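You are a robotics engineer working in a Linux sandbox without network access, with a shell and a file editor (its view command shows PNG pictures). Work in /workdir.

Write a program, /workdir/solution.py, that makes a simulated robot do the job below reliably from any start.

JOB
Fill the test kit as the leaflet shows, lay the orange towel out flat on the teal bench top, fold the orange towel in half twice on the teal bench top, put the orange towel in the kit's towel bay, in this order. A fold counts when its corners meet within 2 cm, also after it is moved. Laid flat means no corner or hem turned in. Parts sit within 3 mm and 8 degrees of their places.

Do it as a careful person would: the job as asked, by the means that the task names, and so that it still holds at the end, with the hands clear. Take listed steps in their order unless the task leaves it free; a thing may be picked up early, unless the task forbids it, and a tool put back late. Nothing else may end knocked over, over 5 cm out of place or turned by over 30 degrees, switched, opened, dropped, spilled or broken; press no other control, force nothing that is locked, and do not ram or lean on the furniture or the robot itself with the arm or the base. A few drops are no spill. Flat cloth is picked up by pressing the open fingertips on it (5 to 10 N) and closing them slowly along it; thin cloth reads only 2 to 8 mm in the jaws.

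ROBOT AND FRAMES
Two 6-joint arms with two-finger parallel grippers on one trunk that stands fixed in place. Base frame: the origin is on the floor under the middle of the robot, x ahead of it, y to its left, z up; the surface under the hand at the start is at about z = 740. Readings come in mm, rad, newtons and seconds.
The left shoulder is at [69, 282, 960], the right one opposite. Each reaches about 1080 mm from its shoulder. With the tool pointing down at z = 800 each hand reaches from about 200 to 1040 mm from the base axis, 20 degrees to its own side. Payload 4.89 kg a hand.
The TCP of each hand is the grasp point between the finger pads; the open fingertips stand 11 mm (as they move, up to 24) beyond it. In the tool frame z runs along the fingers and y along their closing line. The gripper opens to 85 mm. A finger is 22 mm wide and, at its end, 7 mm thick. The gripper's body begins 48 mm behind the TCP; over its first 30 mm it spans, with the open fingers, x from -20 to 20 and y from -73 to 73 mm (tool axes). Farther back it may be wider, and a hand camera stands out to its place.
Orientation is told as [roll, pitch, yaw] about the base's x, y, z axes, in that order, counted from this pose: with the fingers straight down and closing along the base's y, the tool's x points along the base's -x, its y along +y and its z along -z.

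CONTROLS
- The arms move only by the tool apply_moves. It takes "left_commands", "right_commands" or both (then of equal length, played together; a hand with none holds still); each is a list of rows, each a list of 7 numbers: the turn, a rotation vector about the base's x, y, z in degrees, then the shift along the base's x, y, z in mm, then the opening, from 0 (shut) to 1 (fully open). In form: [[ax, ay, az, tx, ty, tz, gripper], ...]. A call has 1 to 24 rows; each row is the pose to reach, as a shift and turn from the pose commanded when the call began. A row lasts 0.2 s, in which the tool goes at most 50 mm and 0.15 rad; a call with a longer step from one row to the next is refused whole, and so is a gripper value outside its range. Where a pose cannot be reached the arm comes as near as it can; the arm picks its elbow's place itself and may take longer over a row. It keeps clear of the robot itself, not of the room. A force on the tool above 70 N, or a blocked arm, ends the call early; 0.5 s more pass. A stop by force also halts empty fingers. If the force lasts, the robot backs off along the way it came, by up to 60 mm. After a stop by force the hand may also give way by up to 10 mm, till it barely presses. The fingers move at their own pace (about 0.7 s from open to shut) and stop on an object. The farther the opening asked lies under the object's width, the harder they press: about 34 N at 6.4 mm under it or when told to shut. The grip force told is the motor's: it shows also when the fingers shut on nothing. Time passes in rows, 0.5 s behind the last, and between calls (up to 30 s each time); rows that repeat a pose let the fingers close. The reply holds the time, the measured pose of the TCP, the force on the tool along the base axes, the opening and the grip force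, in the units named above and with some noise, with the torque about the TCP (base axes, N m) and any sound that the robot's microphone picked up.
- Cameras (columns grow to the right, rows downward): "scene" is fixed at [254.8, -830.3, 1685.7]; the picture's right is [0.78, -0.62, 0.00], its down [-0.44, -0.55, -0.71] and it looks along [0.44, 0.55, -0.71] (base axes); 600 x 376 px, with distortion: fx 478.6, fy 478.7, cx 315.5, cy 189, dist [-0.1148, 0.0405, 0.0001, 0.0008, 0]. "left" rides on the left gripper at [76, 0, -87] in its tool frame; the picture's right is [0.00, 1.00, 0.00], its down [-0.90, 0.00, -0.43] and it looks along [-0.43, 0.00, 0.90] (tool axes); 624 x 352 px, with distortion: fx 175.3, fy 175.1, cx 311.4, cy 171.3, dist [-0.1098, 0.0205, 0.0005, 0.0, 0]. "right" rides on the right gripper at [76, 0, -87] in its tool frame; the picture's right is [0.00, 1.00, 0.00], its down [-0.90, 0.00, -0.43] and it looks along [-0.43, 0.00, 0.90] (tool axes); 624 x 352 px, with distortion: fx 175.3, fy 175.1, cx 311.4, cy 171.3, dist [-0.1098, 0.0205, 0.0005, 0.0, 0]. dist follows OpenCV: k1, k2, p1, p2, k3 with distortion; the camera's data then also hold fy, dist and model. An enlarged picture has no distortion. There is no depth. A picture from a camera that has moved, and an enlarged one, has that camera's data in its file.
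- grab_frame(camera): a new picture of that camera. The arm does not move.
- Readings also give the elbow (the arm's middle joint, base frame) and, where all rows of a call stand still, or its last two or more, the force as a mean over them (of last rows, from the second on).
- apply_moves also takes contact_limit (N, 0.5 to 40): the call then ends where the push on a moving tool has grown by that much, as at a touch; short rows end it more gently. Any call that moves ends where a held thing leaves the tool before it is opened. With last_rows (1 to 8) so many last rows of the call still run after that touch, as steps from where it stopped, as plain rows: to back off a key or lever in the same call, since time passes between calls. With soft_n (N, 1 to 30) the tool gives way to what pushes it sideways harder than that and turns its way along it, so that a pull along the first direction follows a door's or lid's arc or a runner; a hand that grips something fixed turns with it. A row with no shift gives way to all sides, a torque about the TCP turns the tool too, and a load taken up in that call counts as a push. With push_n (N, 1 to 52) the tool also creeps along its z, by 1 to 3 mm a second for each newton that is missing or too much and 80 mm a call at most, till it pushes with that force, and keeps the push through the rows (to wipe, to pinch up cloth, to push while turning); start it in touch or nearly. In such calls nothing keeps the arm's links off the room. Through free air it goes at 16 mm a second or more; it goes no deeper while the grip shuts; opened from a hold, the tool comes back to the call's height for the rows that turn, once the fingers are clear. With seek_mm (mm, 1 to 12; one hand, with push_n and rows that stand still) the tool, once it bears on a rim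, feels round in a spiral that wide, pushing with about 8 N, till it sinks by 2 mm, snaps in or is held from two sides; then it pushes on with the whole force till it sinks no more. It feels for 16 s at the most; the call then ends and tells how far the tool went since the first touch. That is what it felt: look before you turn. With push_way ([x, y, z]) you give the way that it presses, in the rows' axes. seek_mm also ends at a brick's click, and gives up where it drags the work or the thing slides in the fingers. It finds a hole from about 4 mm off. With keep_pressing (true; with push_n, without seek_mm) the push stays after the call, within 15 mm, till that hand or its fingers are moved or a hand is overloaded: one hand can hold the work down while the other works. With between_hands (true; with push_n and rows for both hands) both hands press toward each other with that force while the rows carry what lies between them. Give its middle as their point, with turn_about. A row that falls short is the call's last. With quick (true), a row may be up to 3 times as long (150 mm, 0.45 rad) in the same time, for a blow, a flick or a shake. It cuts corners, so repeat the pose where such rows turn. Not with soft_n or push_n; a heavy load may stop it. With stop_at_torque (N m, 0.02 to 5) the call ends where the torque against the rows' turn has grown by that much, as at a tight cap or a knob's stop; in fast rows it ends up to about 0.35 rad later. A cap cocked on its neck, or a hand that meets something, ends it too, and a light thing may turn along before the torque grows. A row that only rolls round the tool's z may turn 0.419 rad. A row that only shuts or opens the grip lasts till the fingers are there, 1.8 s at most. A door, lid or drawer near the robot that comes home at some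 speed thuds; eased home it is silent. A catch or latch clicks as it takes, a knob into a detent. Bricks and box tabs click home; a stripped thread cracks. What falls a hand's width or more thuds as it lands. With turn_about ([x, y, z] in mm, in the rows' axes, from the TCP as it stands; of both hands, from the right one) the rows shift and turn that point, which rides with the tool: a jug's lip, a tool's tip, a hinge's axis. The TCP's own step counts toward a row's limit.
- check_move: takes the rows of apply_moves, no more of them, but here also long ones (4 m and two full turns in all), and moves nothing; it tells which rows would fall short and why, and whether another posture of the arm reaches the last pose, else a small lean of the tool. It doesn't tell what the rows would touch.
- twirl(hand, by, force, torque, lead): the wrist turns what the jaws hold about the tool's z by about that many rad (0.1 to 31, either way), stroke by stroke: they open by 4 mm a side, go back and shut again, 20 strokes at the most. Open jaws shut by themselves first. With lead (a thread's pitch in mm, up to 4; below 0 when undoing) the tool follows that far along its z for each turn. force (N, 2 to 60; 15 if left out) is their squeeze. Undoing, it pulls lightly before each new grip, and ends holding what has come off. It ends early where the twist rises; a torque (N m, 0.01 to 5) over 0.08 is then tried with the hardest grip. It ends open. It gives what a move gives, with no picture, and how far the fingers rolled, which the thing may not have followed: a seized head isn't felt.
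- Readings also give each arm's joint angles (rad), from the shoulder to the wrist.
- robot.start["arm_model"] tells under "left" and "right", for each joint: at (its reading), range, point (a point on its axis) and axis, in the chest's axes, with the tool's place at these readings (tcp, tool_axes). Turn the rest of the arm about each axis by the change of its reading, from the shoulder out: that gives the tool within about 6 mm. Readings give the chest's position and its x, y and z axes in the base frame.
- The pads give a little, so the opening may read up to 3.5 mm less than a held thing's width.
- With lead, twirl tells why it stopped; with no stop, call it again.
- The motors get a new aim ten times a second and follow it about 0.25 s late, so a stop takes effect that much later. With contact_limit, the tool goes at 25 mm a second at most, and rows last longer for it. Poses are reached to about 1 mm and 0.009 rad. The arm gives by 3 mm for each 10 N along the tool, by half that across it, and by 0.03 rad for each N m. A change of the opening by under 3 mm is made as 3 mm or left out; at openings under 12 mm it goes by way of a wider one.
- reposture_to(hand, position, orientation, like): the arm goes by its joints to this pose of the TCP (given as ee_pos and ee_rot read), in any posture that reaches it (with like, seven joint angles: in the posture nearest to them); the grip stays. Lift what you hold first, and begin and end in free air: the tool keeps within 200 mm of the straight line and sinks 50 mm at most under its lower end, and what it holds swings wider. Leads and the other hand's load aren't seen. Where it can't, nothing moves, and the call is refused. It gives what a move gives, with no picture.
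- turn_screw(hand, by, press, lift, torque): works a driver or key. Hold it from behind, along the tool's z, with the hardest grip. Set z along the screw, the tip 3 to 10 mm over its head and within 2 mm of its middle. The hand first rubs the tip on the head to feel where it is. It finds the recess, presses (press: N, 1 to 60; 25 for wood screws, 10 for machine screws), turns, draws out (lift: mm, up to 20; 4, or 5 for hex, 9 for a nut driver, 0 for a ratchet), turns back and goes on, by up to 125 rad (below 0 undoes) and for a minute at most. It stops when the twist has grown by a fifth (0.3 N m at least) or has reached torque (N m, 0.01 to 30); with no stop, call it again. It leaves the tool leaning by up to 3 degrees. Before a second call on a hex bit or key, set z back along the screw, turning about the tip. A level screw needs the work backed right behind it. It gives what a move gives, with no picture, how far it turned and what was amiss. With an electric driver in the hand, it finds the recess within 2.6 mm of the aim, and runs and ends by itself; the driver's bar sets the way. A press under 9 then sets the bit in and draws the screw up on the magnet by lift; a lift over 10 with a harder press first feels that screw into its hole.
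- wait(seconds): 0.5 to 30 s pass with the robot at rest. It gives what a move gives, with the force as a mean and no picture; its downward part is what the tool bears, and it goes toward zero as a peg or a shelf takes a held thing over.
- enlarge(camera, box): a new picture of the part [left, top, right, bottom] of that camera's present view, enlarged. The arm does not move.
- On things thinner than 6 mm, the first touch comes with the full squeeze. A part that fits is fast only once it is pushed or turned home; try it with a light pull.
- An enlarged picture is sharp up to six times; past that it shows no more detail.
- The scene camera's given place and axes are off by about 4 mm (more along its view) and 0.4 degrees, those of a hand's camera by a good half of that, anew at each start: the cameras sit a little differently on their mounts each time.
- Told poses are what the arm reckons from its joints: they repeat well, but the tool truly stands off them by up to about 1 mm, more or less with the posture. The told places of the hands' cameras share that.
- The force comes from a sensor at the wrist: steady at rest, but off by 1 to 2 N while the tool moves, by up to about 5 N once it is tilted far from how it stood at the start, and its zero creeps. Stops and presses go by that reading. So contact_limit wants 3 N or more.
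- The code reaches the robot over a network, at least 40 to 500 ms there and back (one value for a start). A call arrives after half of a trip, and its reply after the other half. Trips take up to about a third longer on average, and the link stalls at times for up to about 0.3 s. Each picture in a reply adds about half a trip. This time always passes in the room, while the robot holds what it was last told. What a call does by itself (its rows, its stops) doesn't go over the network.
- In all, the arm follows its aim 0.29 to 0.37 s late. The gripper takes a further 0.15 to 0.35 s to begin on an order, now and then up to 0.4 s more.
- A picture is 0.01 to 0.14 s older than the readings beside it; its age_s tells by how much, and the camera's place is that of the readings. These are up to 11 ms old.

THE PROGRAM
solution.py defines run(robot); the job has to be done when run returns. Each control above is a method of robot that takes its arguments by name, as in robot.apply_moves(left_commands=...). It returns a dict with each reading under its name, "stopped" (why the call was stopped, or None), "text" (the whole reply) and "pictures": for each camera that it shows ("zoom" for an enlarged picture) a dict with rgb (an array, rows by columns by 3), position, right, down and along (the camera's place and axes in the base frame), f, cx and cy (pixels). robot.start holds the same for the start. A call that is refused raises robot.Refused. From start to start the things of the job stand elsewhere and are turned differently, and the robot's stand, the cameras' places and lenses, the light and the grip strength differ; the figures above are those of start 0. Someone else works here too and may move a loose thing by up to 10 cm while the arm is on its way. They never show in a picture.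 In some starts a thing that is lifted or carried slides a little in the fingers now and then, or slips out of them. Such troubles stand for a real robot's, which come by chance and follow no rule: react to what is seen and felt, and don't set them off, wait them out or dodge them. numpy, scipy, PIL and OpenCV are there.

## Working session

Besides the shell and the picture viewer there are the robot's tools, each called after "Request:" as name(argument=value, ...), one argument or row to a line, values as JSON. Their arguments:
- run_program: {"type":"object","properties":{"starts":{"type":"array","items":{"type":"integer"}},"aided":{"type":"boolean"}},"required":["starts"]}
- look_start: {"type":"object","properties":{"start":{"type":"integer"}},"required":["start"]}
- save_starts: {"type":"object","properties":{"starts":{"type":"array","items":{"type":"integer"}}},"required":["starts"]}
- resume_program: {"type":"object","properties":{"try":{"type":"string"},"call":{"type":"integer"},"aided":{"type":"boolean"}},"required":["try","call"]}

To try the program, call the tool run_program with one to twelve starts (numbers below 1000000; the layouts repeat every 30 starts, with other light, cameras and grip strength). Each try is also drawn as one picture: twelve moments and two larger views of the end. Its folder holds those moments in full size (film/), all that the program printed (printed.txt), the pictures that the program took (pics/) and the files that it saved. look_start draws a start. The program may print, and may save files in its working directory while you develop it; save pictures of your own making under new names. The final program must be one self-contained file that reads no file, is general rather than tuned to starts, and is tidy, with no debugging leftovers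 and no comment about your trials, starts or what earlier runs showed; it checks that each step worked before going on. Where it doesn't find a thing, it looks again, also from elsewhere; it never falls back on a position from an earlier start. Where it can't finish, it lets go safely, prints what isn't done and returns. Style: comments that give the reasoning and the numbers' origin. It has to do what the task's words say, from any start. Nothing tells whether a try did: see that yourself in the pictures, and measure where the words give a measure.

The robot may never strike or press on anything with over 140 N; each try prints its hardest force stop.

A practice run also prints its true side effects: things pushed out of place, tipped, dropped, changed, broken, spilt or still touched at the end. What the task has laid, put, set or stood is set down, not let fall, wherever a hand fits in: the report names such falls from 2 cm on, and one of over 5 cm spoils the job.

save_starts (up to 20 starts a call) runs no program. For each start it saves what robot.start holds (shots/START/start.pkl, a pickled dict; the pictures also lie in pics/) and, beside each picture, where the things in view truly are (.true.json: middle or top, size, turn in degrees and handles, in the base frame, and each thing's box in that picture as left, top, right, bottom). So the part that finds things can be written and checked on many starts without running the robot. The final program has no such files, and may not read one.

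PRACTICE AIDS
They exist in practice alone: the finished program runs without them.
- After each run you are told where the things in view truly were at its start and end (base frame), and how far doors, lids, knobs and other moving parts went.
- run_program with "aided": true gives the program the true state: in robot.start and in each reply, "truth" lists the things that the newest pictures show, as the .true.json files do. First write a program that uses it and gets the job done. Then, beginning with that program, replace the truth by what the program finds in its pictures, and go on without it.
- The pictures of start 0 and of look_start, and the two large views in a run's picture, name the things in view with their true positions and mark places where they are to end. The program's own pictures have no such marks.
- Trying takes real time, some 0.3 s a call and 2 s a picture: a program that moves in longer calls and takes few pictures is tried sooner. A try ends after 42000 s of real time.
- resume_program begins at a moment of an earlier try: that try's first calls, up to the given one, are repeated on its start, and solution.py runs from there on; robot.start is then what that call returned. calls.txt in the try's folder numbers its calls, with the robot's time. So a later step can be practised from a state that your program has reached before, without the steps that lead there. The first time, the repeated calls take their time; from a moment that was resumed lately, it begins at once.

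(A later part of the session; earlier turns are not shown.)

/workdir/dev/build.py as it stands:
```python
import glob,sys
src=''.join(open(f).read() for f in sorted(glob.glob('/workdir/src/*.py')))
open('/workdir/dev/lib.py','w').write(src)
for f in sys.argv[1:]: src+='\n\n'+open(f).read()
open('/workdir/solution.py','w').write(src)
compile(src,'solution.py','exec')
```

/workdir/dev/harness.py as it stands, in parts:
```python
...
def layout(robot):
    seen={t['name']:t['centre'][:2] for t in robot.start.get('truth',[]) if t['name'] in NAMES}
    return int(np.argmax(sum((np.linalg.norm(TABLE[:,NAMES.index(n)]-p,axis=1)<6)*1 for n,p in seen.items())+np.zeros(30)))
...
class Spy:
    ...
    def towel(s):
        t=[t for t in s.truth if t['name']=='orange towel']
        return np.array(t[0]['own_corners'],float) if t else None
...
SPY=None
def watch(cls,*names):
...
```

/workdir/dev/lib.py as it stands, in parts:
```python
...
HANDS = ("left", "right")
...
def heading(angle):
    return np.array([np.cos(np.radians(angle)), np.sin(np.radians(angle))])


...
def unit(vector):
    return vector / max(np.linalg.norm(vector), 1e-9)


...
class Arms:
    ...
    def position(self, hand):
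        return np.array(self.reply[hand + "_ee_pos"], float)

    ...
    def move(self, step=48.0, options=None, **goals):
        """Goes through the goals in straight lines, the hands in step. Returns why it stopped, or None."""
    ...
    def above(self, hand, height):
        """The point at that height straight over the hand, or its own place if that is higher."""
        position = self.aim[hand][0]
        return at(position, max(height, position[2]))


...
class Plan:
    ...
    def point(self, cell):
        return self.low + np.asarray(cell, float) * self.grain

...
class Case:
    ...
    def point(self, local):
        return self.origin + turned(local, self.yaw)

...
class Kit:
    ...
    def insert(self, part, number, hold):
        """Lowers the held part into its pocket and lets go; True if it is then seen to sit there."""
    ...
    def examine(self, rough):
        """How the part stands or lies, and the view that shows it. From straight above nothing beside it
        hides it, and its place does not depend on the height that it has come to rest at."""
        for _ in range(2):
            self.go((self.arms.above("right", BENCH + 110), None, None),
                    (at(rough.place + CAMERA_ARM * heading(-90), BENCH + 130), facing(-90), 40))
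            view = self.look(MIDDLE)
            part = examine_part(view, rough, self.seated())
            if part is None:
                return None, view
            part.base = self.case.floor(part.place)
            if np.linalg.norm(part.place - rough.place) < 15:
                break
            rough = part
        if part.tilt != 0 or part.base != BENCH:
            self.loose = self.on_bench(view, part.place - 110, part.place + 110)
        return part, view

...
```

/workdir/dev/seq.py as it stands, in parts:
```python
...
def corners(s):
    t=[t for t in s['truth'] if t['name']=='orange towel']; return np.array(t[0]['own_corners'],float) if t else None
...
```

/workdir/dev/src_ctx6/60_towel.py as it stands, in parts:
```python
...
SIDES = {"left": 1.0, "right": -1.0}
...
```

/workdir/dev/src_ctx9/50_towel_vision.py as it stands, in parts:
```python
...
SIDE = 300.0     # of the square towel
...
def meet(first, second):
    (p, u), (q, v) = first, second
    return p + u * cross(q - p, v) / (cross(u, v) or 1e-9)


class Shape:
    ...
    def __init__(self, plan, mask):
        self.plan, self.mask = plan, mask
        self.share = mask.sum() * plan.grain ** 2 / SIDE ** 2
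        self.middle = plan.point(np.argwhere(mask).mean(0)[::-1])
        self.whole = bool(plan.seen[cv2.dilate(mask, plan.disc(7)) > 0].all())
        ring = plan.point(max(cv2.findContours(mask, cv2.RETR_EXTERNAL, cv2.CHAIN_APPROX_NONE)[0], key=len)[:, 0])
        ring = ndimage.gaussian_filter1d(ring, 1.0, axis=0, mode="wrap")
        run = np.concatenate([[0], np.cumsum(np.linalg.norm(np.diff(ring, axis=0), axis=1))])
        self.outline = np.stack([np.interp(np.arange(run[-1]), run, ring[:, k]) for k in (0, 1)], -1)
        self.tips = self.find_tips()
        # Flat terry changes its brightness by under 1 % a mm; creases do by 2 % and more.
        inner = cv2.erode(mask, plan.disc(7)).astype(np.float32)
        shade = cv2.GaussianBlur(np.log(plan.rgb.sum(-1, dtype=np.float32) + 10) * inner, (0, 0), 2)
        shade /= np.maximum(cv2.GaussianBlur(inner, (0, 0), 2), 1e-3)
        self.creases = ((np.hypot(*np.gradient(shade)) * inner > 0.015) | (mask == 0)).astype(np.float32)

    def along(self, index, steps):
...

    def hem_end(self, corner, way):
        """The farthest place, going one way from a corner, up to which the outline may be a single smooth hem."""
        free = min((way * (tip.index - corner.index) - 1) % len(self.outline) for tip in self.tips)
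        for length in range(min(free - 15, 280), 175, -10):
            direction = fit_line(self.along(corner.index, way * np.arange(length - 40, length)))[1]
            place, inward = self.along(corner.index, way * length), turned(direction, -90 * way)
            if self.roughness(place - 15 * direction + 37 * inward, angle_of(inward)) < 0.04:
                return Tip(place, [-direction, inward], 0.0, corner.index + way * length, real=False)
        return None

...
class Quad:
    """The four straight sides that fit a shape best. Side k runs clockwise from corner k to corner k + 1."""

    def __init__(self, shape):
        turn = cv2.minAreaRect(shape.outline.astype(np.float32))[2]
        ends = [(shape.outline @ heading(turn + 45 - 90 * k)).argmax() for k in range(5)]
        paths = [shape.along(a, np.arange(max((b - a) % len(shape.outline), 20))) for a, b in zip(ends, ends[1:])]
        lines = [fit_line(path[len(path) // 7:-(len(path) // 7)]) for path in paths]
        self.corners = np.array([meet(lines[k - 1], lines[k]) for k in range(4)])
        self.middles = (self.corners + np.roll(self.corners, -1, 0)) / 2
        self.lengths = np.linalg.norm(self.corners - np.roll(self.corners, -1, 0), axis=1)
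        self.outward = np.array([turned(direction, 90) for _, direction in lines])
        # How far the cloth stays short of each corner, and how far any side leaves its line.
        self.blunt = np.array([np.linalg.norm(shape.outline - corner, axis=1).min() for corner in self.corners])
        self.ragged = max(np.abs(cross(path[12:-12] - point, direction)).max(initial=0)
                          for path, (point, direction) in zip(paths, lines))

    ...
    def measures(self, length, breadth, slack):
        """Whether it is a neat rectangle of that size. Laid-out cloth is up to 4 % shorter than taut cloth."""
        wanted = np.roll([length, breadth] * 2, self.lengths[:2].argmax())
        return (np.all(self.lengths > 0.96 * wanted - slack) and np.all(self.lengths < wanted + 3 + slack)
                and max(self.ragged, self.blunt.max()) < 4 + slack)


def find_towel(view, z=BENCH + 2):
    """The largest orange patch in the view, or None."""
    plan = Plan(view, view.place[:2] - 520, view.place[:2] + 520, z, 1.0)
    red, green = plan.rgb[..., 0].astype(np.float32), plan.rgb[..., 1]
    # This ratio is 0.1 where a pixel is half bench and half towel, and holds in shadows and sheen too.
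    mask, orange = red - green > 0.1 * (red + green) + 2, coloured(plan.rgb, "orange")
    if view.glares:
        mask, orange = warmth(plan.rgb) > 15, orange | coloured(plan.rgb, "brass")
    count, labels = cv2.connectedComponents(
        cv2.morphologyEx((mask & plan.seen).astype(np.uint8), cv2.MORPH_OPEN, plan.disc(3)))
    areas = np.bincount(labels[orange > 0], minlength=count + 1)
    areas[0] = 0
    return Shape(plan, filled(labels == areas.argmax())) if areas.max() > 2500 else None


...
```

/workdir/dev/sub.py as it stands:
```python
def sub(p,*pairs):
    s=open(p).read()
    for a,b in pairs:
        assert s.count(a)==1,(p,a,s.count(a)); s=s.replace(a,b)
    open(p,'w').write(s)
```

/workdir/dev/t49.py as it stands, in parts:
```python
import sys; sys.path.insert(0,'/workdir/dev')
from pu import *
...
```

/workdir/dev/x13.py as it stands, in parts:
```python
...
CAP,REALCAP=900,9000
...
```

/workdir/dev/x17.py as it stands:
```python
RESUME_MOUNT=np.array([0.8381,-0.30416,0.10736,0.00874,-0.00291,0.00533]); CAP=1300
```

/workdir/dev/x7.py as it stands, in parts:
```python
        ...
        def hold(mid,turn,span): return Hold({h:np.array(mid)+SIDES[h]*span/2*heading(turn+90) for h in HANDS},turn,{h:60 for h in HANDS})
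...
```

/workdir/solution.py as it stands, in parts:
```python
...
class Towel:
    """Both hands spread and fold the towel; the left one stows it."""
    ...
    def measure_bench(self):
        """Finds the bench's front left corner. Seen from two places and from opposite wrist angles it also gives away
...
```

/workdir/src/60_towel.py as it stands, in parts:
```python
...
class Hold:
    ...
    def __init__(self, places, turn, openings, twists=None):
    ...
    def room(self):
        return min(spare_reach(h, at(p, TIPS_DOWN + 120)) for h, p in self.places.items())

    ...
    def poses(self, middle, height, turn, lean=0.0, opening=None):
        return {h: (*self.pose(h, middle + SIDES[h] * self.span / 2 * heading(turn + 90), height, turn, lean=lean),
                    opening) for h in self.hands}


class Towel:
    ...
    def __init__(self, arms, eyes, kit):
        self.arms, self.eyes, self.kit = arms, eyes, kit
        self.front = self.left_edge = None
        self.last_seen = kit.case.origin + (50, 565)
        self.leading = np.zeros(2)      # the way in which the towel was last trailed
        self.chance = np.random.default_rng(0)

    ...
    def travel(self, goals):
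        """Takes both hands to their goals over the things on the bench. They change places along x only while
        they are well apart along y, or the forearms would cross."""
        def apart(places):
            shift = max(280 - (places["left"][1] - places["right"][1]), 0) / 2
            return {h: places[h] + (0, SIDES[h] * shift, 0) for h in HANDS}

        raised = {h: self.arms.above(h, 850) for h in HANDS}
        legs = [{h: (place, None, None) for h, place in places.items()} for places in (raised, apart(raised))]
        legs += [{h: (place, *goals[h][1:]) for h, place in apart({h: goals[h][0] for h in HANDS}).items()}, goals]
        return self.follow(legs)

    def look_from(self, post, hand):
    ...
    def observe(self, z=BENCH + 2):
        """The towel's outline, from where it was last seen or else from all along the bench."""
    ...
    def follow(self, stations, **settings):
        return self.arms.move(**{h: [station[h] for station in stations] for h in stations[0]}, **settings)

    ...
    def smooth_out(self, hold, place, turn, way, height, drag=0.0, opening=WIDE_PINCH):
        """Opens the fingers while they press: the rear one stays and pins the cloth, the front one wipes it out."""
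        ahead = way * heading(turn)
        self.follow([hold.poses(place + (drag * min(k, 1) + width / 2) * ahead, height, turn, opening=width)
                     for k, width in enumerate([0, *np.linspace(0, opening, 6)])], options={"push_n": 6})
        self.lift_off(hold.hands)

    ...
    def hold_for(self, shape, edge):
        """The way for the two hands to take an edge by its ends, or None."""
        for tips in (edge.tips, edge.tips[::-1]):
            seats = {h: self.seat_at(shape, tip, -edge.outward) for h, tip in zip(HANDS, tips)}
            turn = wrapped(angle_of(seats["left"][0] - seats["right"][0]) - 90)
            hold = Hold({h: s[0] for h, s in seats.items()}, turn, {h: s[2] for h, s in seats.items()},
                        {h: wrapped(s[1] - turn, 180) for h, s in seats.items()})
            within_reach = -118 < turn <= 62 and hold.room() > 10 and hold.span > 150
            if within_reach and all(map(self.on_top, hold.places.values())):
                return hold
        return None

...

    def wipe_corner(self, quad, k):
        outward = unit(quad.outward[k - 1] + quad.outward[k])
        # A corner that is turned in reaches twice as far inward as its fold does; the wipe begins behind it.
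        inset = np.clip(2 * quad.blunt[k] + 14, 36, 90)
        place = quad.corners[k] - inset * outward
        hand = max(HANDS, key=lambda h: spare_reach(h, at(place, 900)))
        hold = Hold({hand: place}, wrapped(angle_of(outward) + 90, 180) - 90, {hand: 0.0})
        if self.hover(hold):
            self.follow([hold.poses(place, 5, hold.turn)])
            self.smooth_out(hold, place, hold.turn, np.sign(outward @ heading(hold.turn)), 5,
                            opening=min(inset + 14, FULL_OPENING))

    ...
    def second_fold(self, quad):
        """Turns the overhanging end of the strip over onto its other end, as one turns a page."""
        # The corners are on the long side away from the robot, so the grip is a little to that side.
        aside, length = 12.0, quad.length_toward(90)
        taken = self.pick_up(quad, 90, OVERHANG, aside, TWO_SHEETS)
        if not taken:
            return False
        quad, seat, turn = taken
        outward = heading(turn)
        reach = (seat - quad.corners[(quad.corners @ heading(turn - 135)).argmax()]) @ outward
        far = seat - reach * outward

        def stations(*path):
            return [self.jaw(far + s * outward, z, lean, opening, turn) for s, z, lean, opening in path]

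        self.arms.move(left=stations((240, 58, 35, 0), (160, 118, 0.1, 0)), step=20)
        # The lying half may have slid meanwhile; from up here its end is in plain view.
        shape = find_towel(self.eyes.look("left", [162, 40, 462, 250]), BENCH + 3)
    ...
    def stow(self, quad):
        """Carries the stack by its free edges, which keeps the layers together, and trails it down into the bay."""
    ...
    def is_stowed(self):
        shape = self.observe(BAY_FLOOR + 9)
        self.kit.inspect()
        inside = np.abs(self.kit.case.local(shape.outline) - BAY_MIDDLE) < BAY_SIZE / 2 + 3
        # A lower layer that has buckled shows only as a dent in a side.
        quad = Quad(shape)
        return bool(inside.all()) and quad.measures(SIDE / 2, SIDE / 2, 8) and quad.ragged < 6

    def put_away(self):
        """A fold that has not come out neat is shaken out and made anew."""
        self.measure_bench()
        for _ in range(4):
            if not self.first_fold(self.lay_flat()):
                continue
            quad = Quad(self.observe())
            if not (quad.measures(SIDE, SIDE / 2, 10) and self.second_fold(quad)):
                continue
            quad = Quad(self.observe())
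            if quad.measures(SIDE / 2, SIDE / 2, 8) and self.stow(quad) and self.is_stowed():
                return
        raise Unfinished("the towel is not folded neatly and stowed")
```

```bash
cd /workdir && cp -r src dev/src_ctx10 && cat > /tmp/e1.py <<'E'
import sys; sys.path.insert(0,'/workdir/dev')
from sub import sub
sub('src/50_towel_vision.py',
('''        self.creases = ((np.hypot(*np.gradient(shade)) * inner > 0.015) | (mask == 0)).astype(np.float32)
''','''        self.contrast = np.hypot(*np.gradient(shade)) * inner
        self.creases = ((self.contrast > 0.015) | (mask == 0)).astype(np.float32)
'''),
('''    def hem_end(self, corner, way):
''','''    def inner_edges(self, depth):
        """The places, one for each square mm, where a hem or sharp crease shows that deep inside the outline."""
        deep = cv2.distanceTransform(self.mask, cv2.DIST_L2, 5) * self.plan.grain > depth
        return self.plan.point(np.argwhere(deep & (self.contrast > 0.022))[:, ::-1])

    def hem_end(self, corner, way):
'''),
('''    def __init__(self, shape):
        turn = cv2''','''    def __init__(self, shape):
        self.shape = shape
        turn = cv2'''),
('''

def find_towel(''','''
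    def is_folded(self, length, slack):
        """Whether it is the towel folded to half its width and that length, with no flap lying on top."""
        return self.measures(length, SIDE / 2, slack) and len(self.shape.inner_edges(20)) < 80

    def corner_toward(self, direction):
        return int((self.corners @ heading(direction)).argmax())

    def is_staggered(self, k):
        """Whether a layer is turned back at a corner, or ends more than 13 mm short of it; with the stack's
        thickness that would use up the 2 cm within which the corners must meet."""
        return (np.linalg.norm(self.shape.inner_edges(13) - self.corners[k], axis=1) < 55).sum() > 20


def find_towel('''))
sub('src/60_towel.py',
('''        raised = {h: self.arms.above(h, 850) for h in HANDS}
        legs = [{h: (place, None, None) for h, place in places.items()} for places in (raised, apart(raised))]
        legs += [{h: (place, *goals[h][1:]) for h, place in apart({h: goals[h][0] for h in HANDS}).items()}, goals]
        return self.follow(legs)
''','''        for _ in range(2):
            raised = {h: self.arms.above(h, 850) for h in HANDS}
            legs = [{h: (place, None, None) for h, place in places.items()} for places in (raised, apart(raised))]
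            legs += [{h: (place, *goals[h][1:]) for h, place in apart({h: goals[h][0] for h in HANDS}).items()}, goals]
            stopped = self.follow(legs)
            if not stopped or self.arms.position("left")[1] > self.arms.position("right")[1] + 200:
                break
            # A hand that is caught under the other forearm cannot rise, but each is free to go to its own side.
            for h in HANDS:
                self.arms.move(**{h: (self.arms.aim[h][0] + (0, 100 * SIDES[h], 0), None, None)})
        return stopped
'''),
('''            within_reach = -118 < turn <= 62 and hold.room() > 10 and hold.span > 150
''','''            # Far to the left the right hand has little room to cross under the left forearm.
            least = -118 if hold.places["right"][1] < 180 else -104
            within_reach = least < turn <= least + 180 and hold.room() > 10 and hold.span > 150
'''),
('''    def wipe_corner(self, quad, k):
        outward = unit(quad.outward[k - 1] + quad.outward[k])
        # A corner that is turned in reaches twice as far inward as its fold does; the wipe begins behind it.
        inset = np.clip(2 * quad.blunt[k] + 14, 36, 90)
''','''    def wipe_corner(self, quad, k, fold=None, height=5):
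        """Opens a corner that is turned in along a fold that far from it."""
        outward = unit(quad.outward[k - 1] + quad.outward[k])
        # The tip reaches twice as far inward as the fold does; the wipe begins behind it.
        inset = np.clip(2 * (fold or quad.blunt[k]) + 14, 36, 90)
'''),
('''            self.follow([hold.poses(place, 5, hold.turn)])
            self.smooth_out(hold, place, hold.turn, np.sign(outward @ heading(hold.turn)), 5,
''','''            self.follow([hold.poses(place, height, hold.turn)])
            self.smooth_out(hold, place, hold.turn, np.sign(outward @ heading(hold.turn)), height,
'''),
('''quad.corners[(quad.corners @ heading(turn - 135)).argmax()]''','''quad.corners[quad.corner_toward(turn - 135)]'''),
('''        return bool(inside.all()) and quad.measures(SIDE / 2, SIDE / 2, 8) and quad.ragged < 6
''','''        return (bool(inside.all()) and quad.is_folded(SIDE / 2, 8) and quad.ragged < 6
                and not quad.is_staggered(quad.corner_toward(135)))

    def tidy_stack(self):
        """The outline of the stack after the second fold, or None if it is not neat. The top corner may have been
        turned back on its way over; that is wiped open."""
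        for wiped in (False, True):
            quad = Quad(self.observe())
            k = quad.corner_toward(-45)
            if quad.is_folded(SIDE / 2, 8) and not quad.is_staggered(k):
                return quad
            if wiped or not (quad.measures(SIDE / 2, SIDE / 2, 8) and quad.is_staggered(k)):
                return None
            self.wipe_corner(quad, k, fold=27, height=14)
'''),
('''            if not (quad.measures(SIDE, SIDE / 2, 10) and self.second_fold(quad)):
                continue
            quad = Quad(self.observe())
            if quad.measures(SIDE / 2, SIDE / 2, 8) and self.stow(quad) and self.is_stowed():
''','''            if not (quad.is_folded(SIDE, 10) and self.second_fold(quad)):
                continue
            quad = self.tidy_stack()
            if quad and self.stow(quad) and self.is_stowed():
'''))
E
python3 /tmp/e1.py; cat dev/x19.py; cat dev/rs.py; for r in 205 211 202 207; do echo $r; grep -n enlarge runs/033_start$r/calls.txt | tail -7 | tr '\n' ';'; echo; done
```

```text
def run(robot):
    spy,arms,eyes=rig(robot)
    print(robot.start['text'][:900])
    def chk(tag,**moves):
        r=robot.check_move(**{h+'_commands':[[0,0,0,*d,0.75]] for h,d in moves.items()})
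        print(tag,moves,'->',r['text'][:260].replace('\n',' '))
    for h in HANDS:
        for d in ((0,0,40),(40,0,0),(0,40*SIDES[h],0)): chk('',**{h:d})
    kit=Kit(arms,eyes); kit.case=Case((436.5,-395),0); T=Towel(arms,eyes,kit); T.front,T.left_edge=310,520
    print(T.travel({'left':(T.parked('left',220),facing(),85),'right':(np.array([500,220,1080.]),facing(),85)}))
    print(arms.reply['text'][:700])
    for h in HANDS:
        print(h,arms.move(**{h:(arms.position(h)+(0,100*SIDES[h],0),None,None)}),arms.position(h))
        print(h,arms.move(**{h:(arms.above(h,900),None,None)}),arms.position(h))
def resumed(robot,mount,case,front,near,leading):
    global TOUCH,PRESS,T,spy,arms,eyes
    TOUCH=(18,0,22); PRESS=6
    spy,arms,eyes=rig(robot); eyes.mount['right']=np.array(mount)
    watch(Towel,'observe','spread','drag','pinch','set_down','wipe_corner','first_fold','second_fold','push_to_edge','take_edge','stow')
    def peek(self,tag,box=[162,40,462,250]):
        old=spy.tag; spy.tag='peek '+tag; eyes.look('left',box); spy.tag=old; print(tag,arms.position('left').round(),rel(),arms.width('left'))
    Towel.peek=peek
    kit=Kit(arms,eyes); kit.case=Case(*case)
    T=Towel(arms,eyes,kit); T.front=front; T.last_seen=np.array(near,float); T.leading=np.array(leading,float)
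def rel():
    C=spy.towel()
    return None if C is None else ((C-[0,0,740]).astype(int).tolist(),'gap',round(float(max(np.linalg.norm(a-b) for a in C for b in C))))
def see():
    sh=T.observe(); q=Quad(sh)
    m=('share',round(sh.share,3),'sides',q.lengths.round(),'blunt',q.blunt.round(),'rag',round(float(q.ragged)),'edge',round(T.left_edge),'over',round(q.middles[:,1].max()-T.left_edge),rel()); log(*m); print(*m)
    return sh,q
M31=[1.671,-1.407,-4.330,0.000183,0.000125,-0.001691]
205
250:250 529.4 s enlarge;258:258 544.1 s enlarge;263:263 554.2 s enlarge;265:265 556.1 s enlarge;273:273 575.6 s enlarge;286:286 609.9 s enlarge;288:288 611.7 s enlarge;
211
283:283 610.0 s enlarge;291:291 623.8 s enlarge;296:296 633.4 s enlarge;298:298 635.2 s enlarge;306:306 653.9 s enlarge;320:320 687.6 s enlarge;322:322 689.4 s enlarge;
202
202:202 392.3 s enlarge;210:210 406.8 s enlarge;215:215 416.7 s enlarge;217:217 419.6 s enlarge;225:225 439.2 s enlarge;239:239 474.2 s enlarge;241:241 476.9 s enlarge;
207
197:197 360.7 s enlarge;205:205 374.9 s enlarge;210:210 384.9 s enlarge;212:212 387.1 s enlarge;220:220 406.2 s enlarge;233:233 440.6 s enlarge;235:235 442.4 s enlarge;
```

```bash
cd /workdir && cat > dev/x20.py <<'E'
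# resume: begin at the stack; fresh start: force one redo (even layouts on the bench, odd ones from the bay)
RESUME_MOUNT=np.zeros(6); CAP=2000; REALCAP=14000
_run=run
def run(robot):
    watch(Towel,'tidy_stack')
    if robot.start['t']>50:
        put=Towel.put_away
        def put_away(self):
            self.measure_bench()
            quad=self.tidy_stack(); print('tidy',quad is not None,SPY.towel().round().tolist())
            if quad and self.stow(quad) and self.is_stowed(): return
            put(self)
        Towel.put_away=put_away
    else:
        name='is_stowed' if layout(robot)%2 else 'tidy_stack'; f=getattr(Towel,name); n=[0]
        def g(self):
            r=f(self); n[0]+=1; print(name,bool(r),end='; ')
            return r if n[0]>1 else None
        setattr(Towel,name,g)
    _run(robot)
E
python3 dev/build.py && python3 dev/mock2.py && python3 dev/mock3.py; awk 'length>120' solution.py | wc -l; python3 dev/build.py dev/harness.py dev/x13.py dev/x17.py dev/x20.py && python3 dev/mock2.py; sed -n 1,60p src/40_kit.py; grep -n "def locate_case" -A22 src/40_kit.py; grep -n "def inspect" -A22 src/40_kit.py
```

```text
LOW left [444.99880217 450.45937267 746.22623911]
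LOW left [457.08442    606.47203143 745.23339327]
LOW left [444.76044695 427.2919782  746.22623911]
LOW left [429.89983087 606.48201104 745.23339327]
The towel lies folded in its bay.
Not done: these pockets of the kit are empty: red, green, blue, large, medium, small, coupling, coupling, coupling.
mock time 147 state 5
Not done: the towel is not stowed. What stopped the work: the towel does not lie flat.
Not done: these pockets of the kit are empty: red, green, blue, large, medium, small, coupling, coupling, coupling.
mock time 506 state 0
0
LOW left [444.99880217 450.45937267 746.22623911]
LOW left [457.08442    606.47203143 745.23339327]
tidy_stack True; Not done: the towel is not stowed. What stopped the work: the towel does not lie flat.
Not done: these pockets of the kit are empty: red, green, blue, large, medium, small, coupling, coupling, coupling.
kit0@2 0.97b1[g0] F1 0.50[g0] P 0.50[g0] F2 0.25[g0] 0.25[g0] D 0.25[g0] D 0.25[g0] D 0.07[g0] D 0.07[g0] D 0.07[g0] D 0.07[g0] D 0.07[g0] D 0.07[g0] D 0.07[g0] D 0.07[g0] D 0.07[g0] D 0.07[g0] D 0.07[g0] D 0.07[g0] D 0.07[g0] D 0.07[g0] D 0.07[g0] D 0.07[g0] D 0.07[g0] D
mock time 652 state 5


# ---------------------------------------------------------------- filling the kit

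OVERLAP = 13.0     # parts are held by this much of their top, so the fingers stay above the case's rim
CAMERA_ARM = 76.0  # the camera rides this far behind the TCP
# Places to search from. From the first the camera takes in most of what the right hand can reach.
LOOKOUTS = [(540, -250, 1130), (450, -420, 1130), (650, -330, 1180), (540, -50, 1130)]


def finger_room(place, yaw, opening, obstacles):
    """Least gap between the two fingers (22 mm wide, 7 thick) and the obstacles, given as rows of (x, y, radius)."""
    obstacles = np.reshape(obstacles, (-1, 3))
    along, across = np.abs(turned(obstacles[:, :2] - place, -yaw)).T
    gaps = np.hypot(np.maximum(along - 11, 0), np.maximum(np.abs(across - opening / 2 - 3.5) - 3.5, 0))
    return (gaps - obstacles[:, 2]).min(initial=99.0)


class Kit:
    """The right hand fills the case, pocket by pocket."""

    def __init__(self, arms, eyes):
        self.arms, self.eyes = arms, eyes
        self.case = None
        self.loose = []     # parts seen on the bench
        self.misses = []    # those that, seen from close by, were not what the present pocket takes
        self.cloth = []     # the towel round the part last approached
        self.empty = list(range(len(POCKETS)))

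    def go(self, *goals, **settings):
        return self.arms.move(right=list(goals), **settings)

    def look(self, box):
        return self.eyes.look("right", box)

    def rise_to(self, position, opening=FULL_OPENING):
        """Up first where the hand is low, so that it never sweeps over the parts or into the leaflet."""
        position = np.array(position, float)
        while spare_reach("right", position) < 10:
            position -= (8, 8, 0)
        self.go((self.arms.above("right", 880), None, None), (position, facing(), opening))

    def belonging(self, number):
        kind, place, _ = POCKETS[number]
        return Part(kind, self.case.point(place), POCKET_FLOOR)

    def seated(self):
        return [self.belonging(n) for n in range(len(POCKETS)) if n not in self.empty]

    # ------------------------------------------------------------ finding things

    def locate_case(self, opening=FULL_OPENING):
        overhead = [at(self.case.point((CAMERA_ARM + 10, 0)), 1000)] if self.case else []
        for lookout in overhead + LOOKOUTS:
            self.rise_to(lookout, opening)
            view = self.look(WIDE)
            case = find_case(view, self.empty)
            if case is None:
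                continue
            self.case = refine_case(view, case, self.empty)[0] if len(self.empty) > 2 else case
52:    def locate_case(self, opening=FULL_OPENING):
53-        overhead = [at(self.case.point((CAMERA_ARM + 10, 0)), 1000)] if self.case else []
54-        for lookout in overhead + LOOKOUTS:
55-            self.rise_to(lookout, opening)
56-            view = self.look(WIDE)
57-            case = find_case(view, self.empty)
58-            if case is None:
59-                continue
60-            self.case = refine_case(view, case, self.empty)[0] if len(self.empty) > 2 else case
61-            if len(self.empty) <= 2:
62-                # Too few rims are left to go by, so the outer dials stand in for them.
63-                red, blue = (measure_part(view, self.belonging(n)) for n in (0, 2))
64-                if red and blue:
65-                    self.case = Case((red.place + blue.place) / 2, angle_of(blue.place - red.place) - 90)
66-            return view
67-        raise Unfinished("the kit's case is not to be seen")
68-
69-    def calibrate(self):
70-        for _ in range(3):
71-            views = [self.locate_case()]
72-            middle = at(self.case.point((-28, 0)), FOAM + 110)
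73-            self.go((middle, facing(-60), None))
74-            for yaw in (-90, 90):
364:    def inspect(self):
365-        """Looks at the case anew and checks the pockets that should be full."""
366-        view = self.locate_case()
367-        self.empty = [n for n in range(len(POCKETS)) if n in self.empty or not shows_part(view, self.belonging(n))]
368-        return view
369-
370-    def clear_case(self):
371-        """Takes out whatever lies loose in the case."""
372-        for _ in range(3):
373-            view = self.inspect()
374-            strays = [p for p in spot_parts(view, self.case.origin - 150, self.case.origin + (280, 150), self.case,
375-                                            self.seated()) if p.base != BENCH]
376-            if not strays:
377-                return
378-            self.stand_up(strays[0])
379-
380-    def fill(self):
381-        self.calibrate()
382-        for _ in range(4 * len(POCKETS)):
383-            number = self.empty[0]
384-            part = self.approach(POCKETS[number][0])
385-            if part is None:
386-                continue
```

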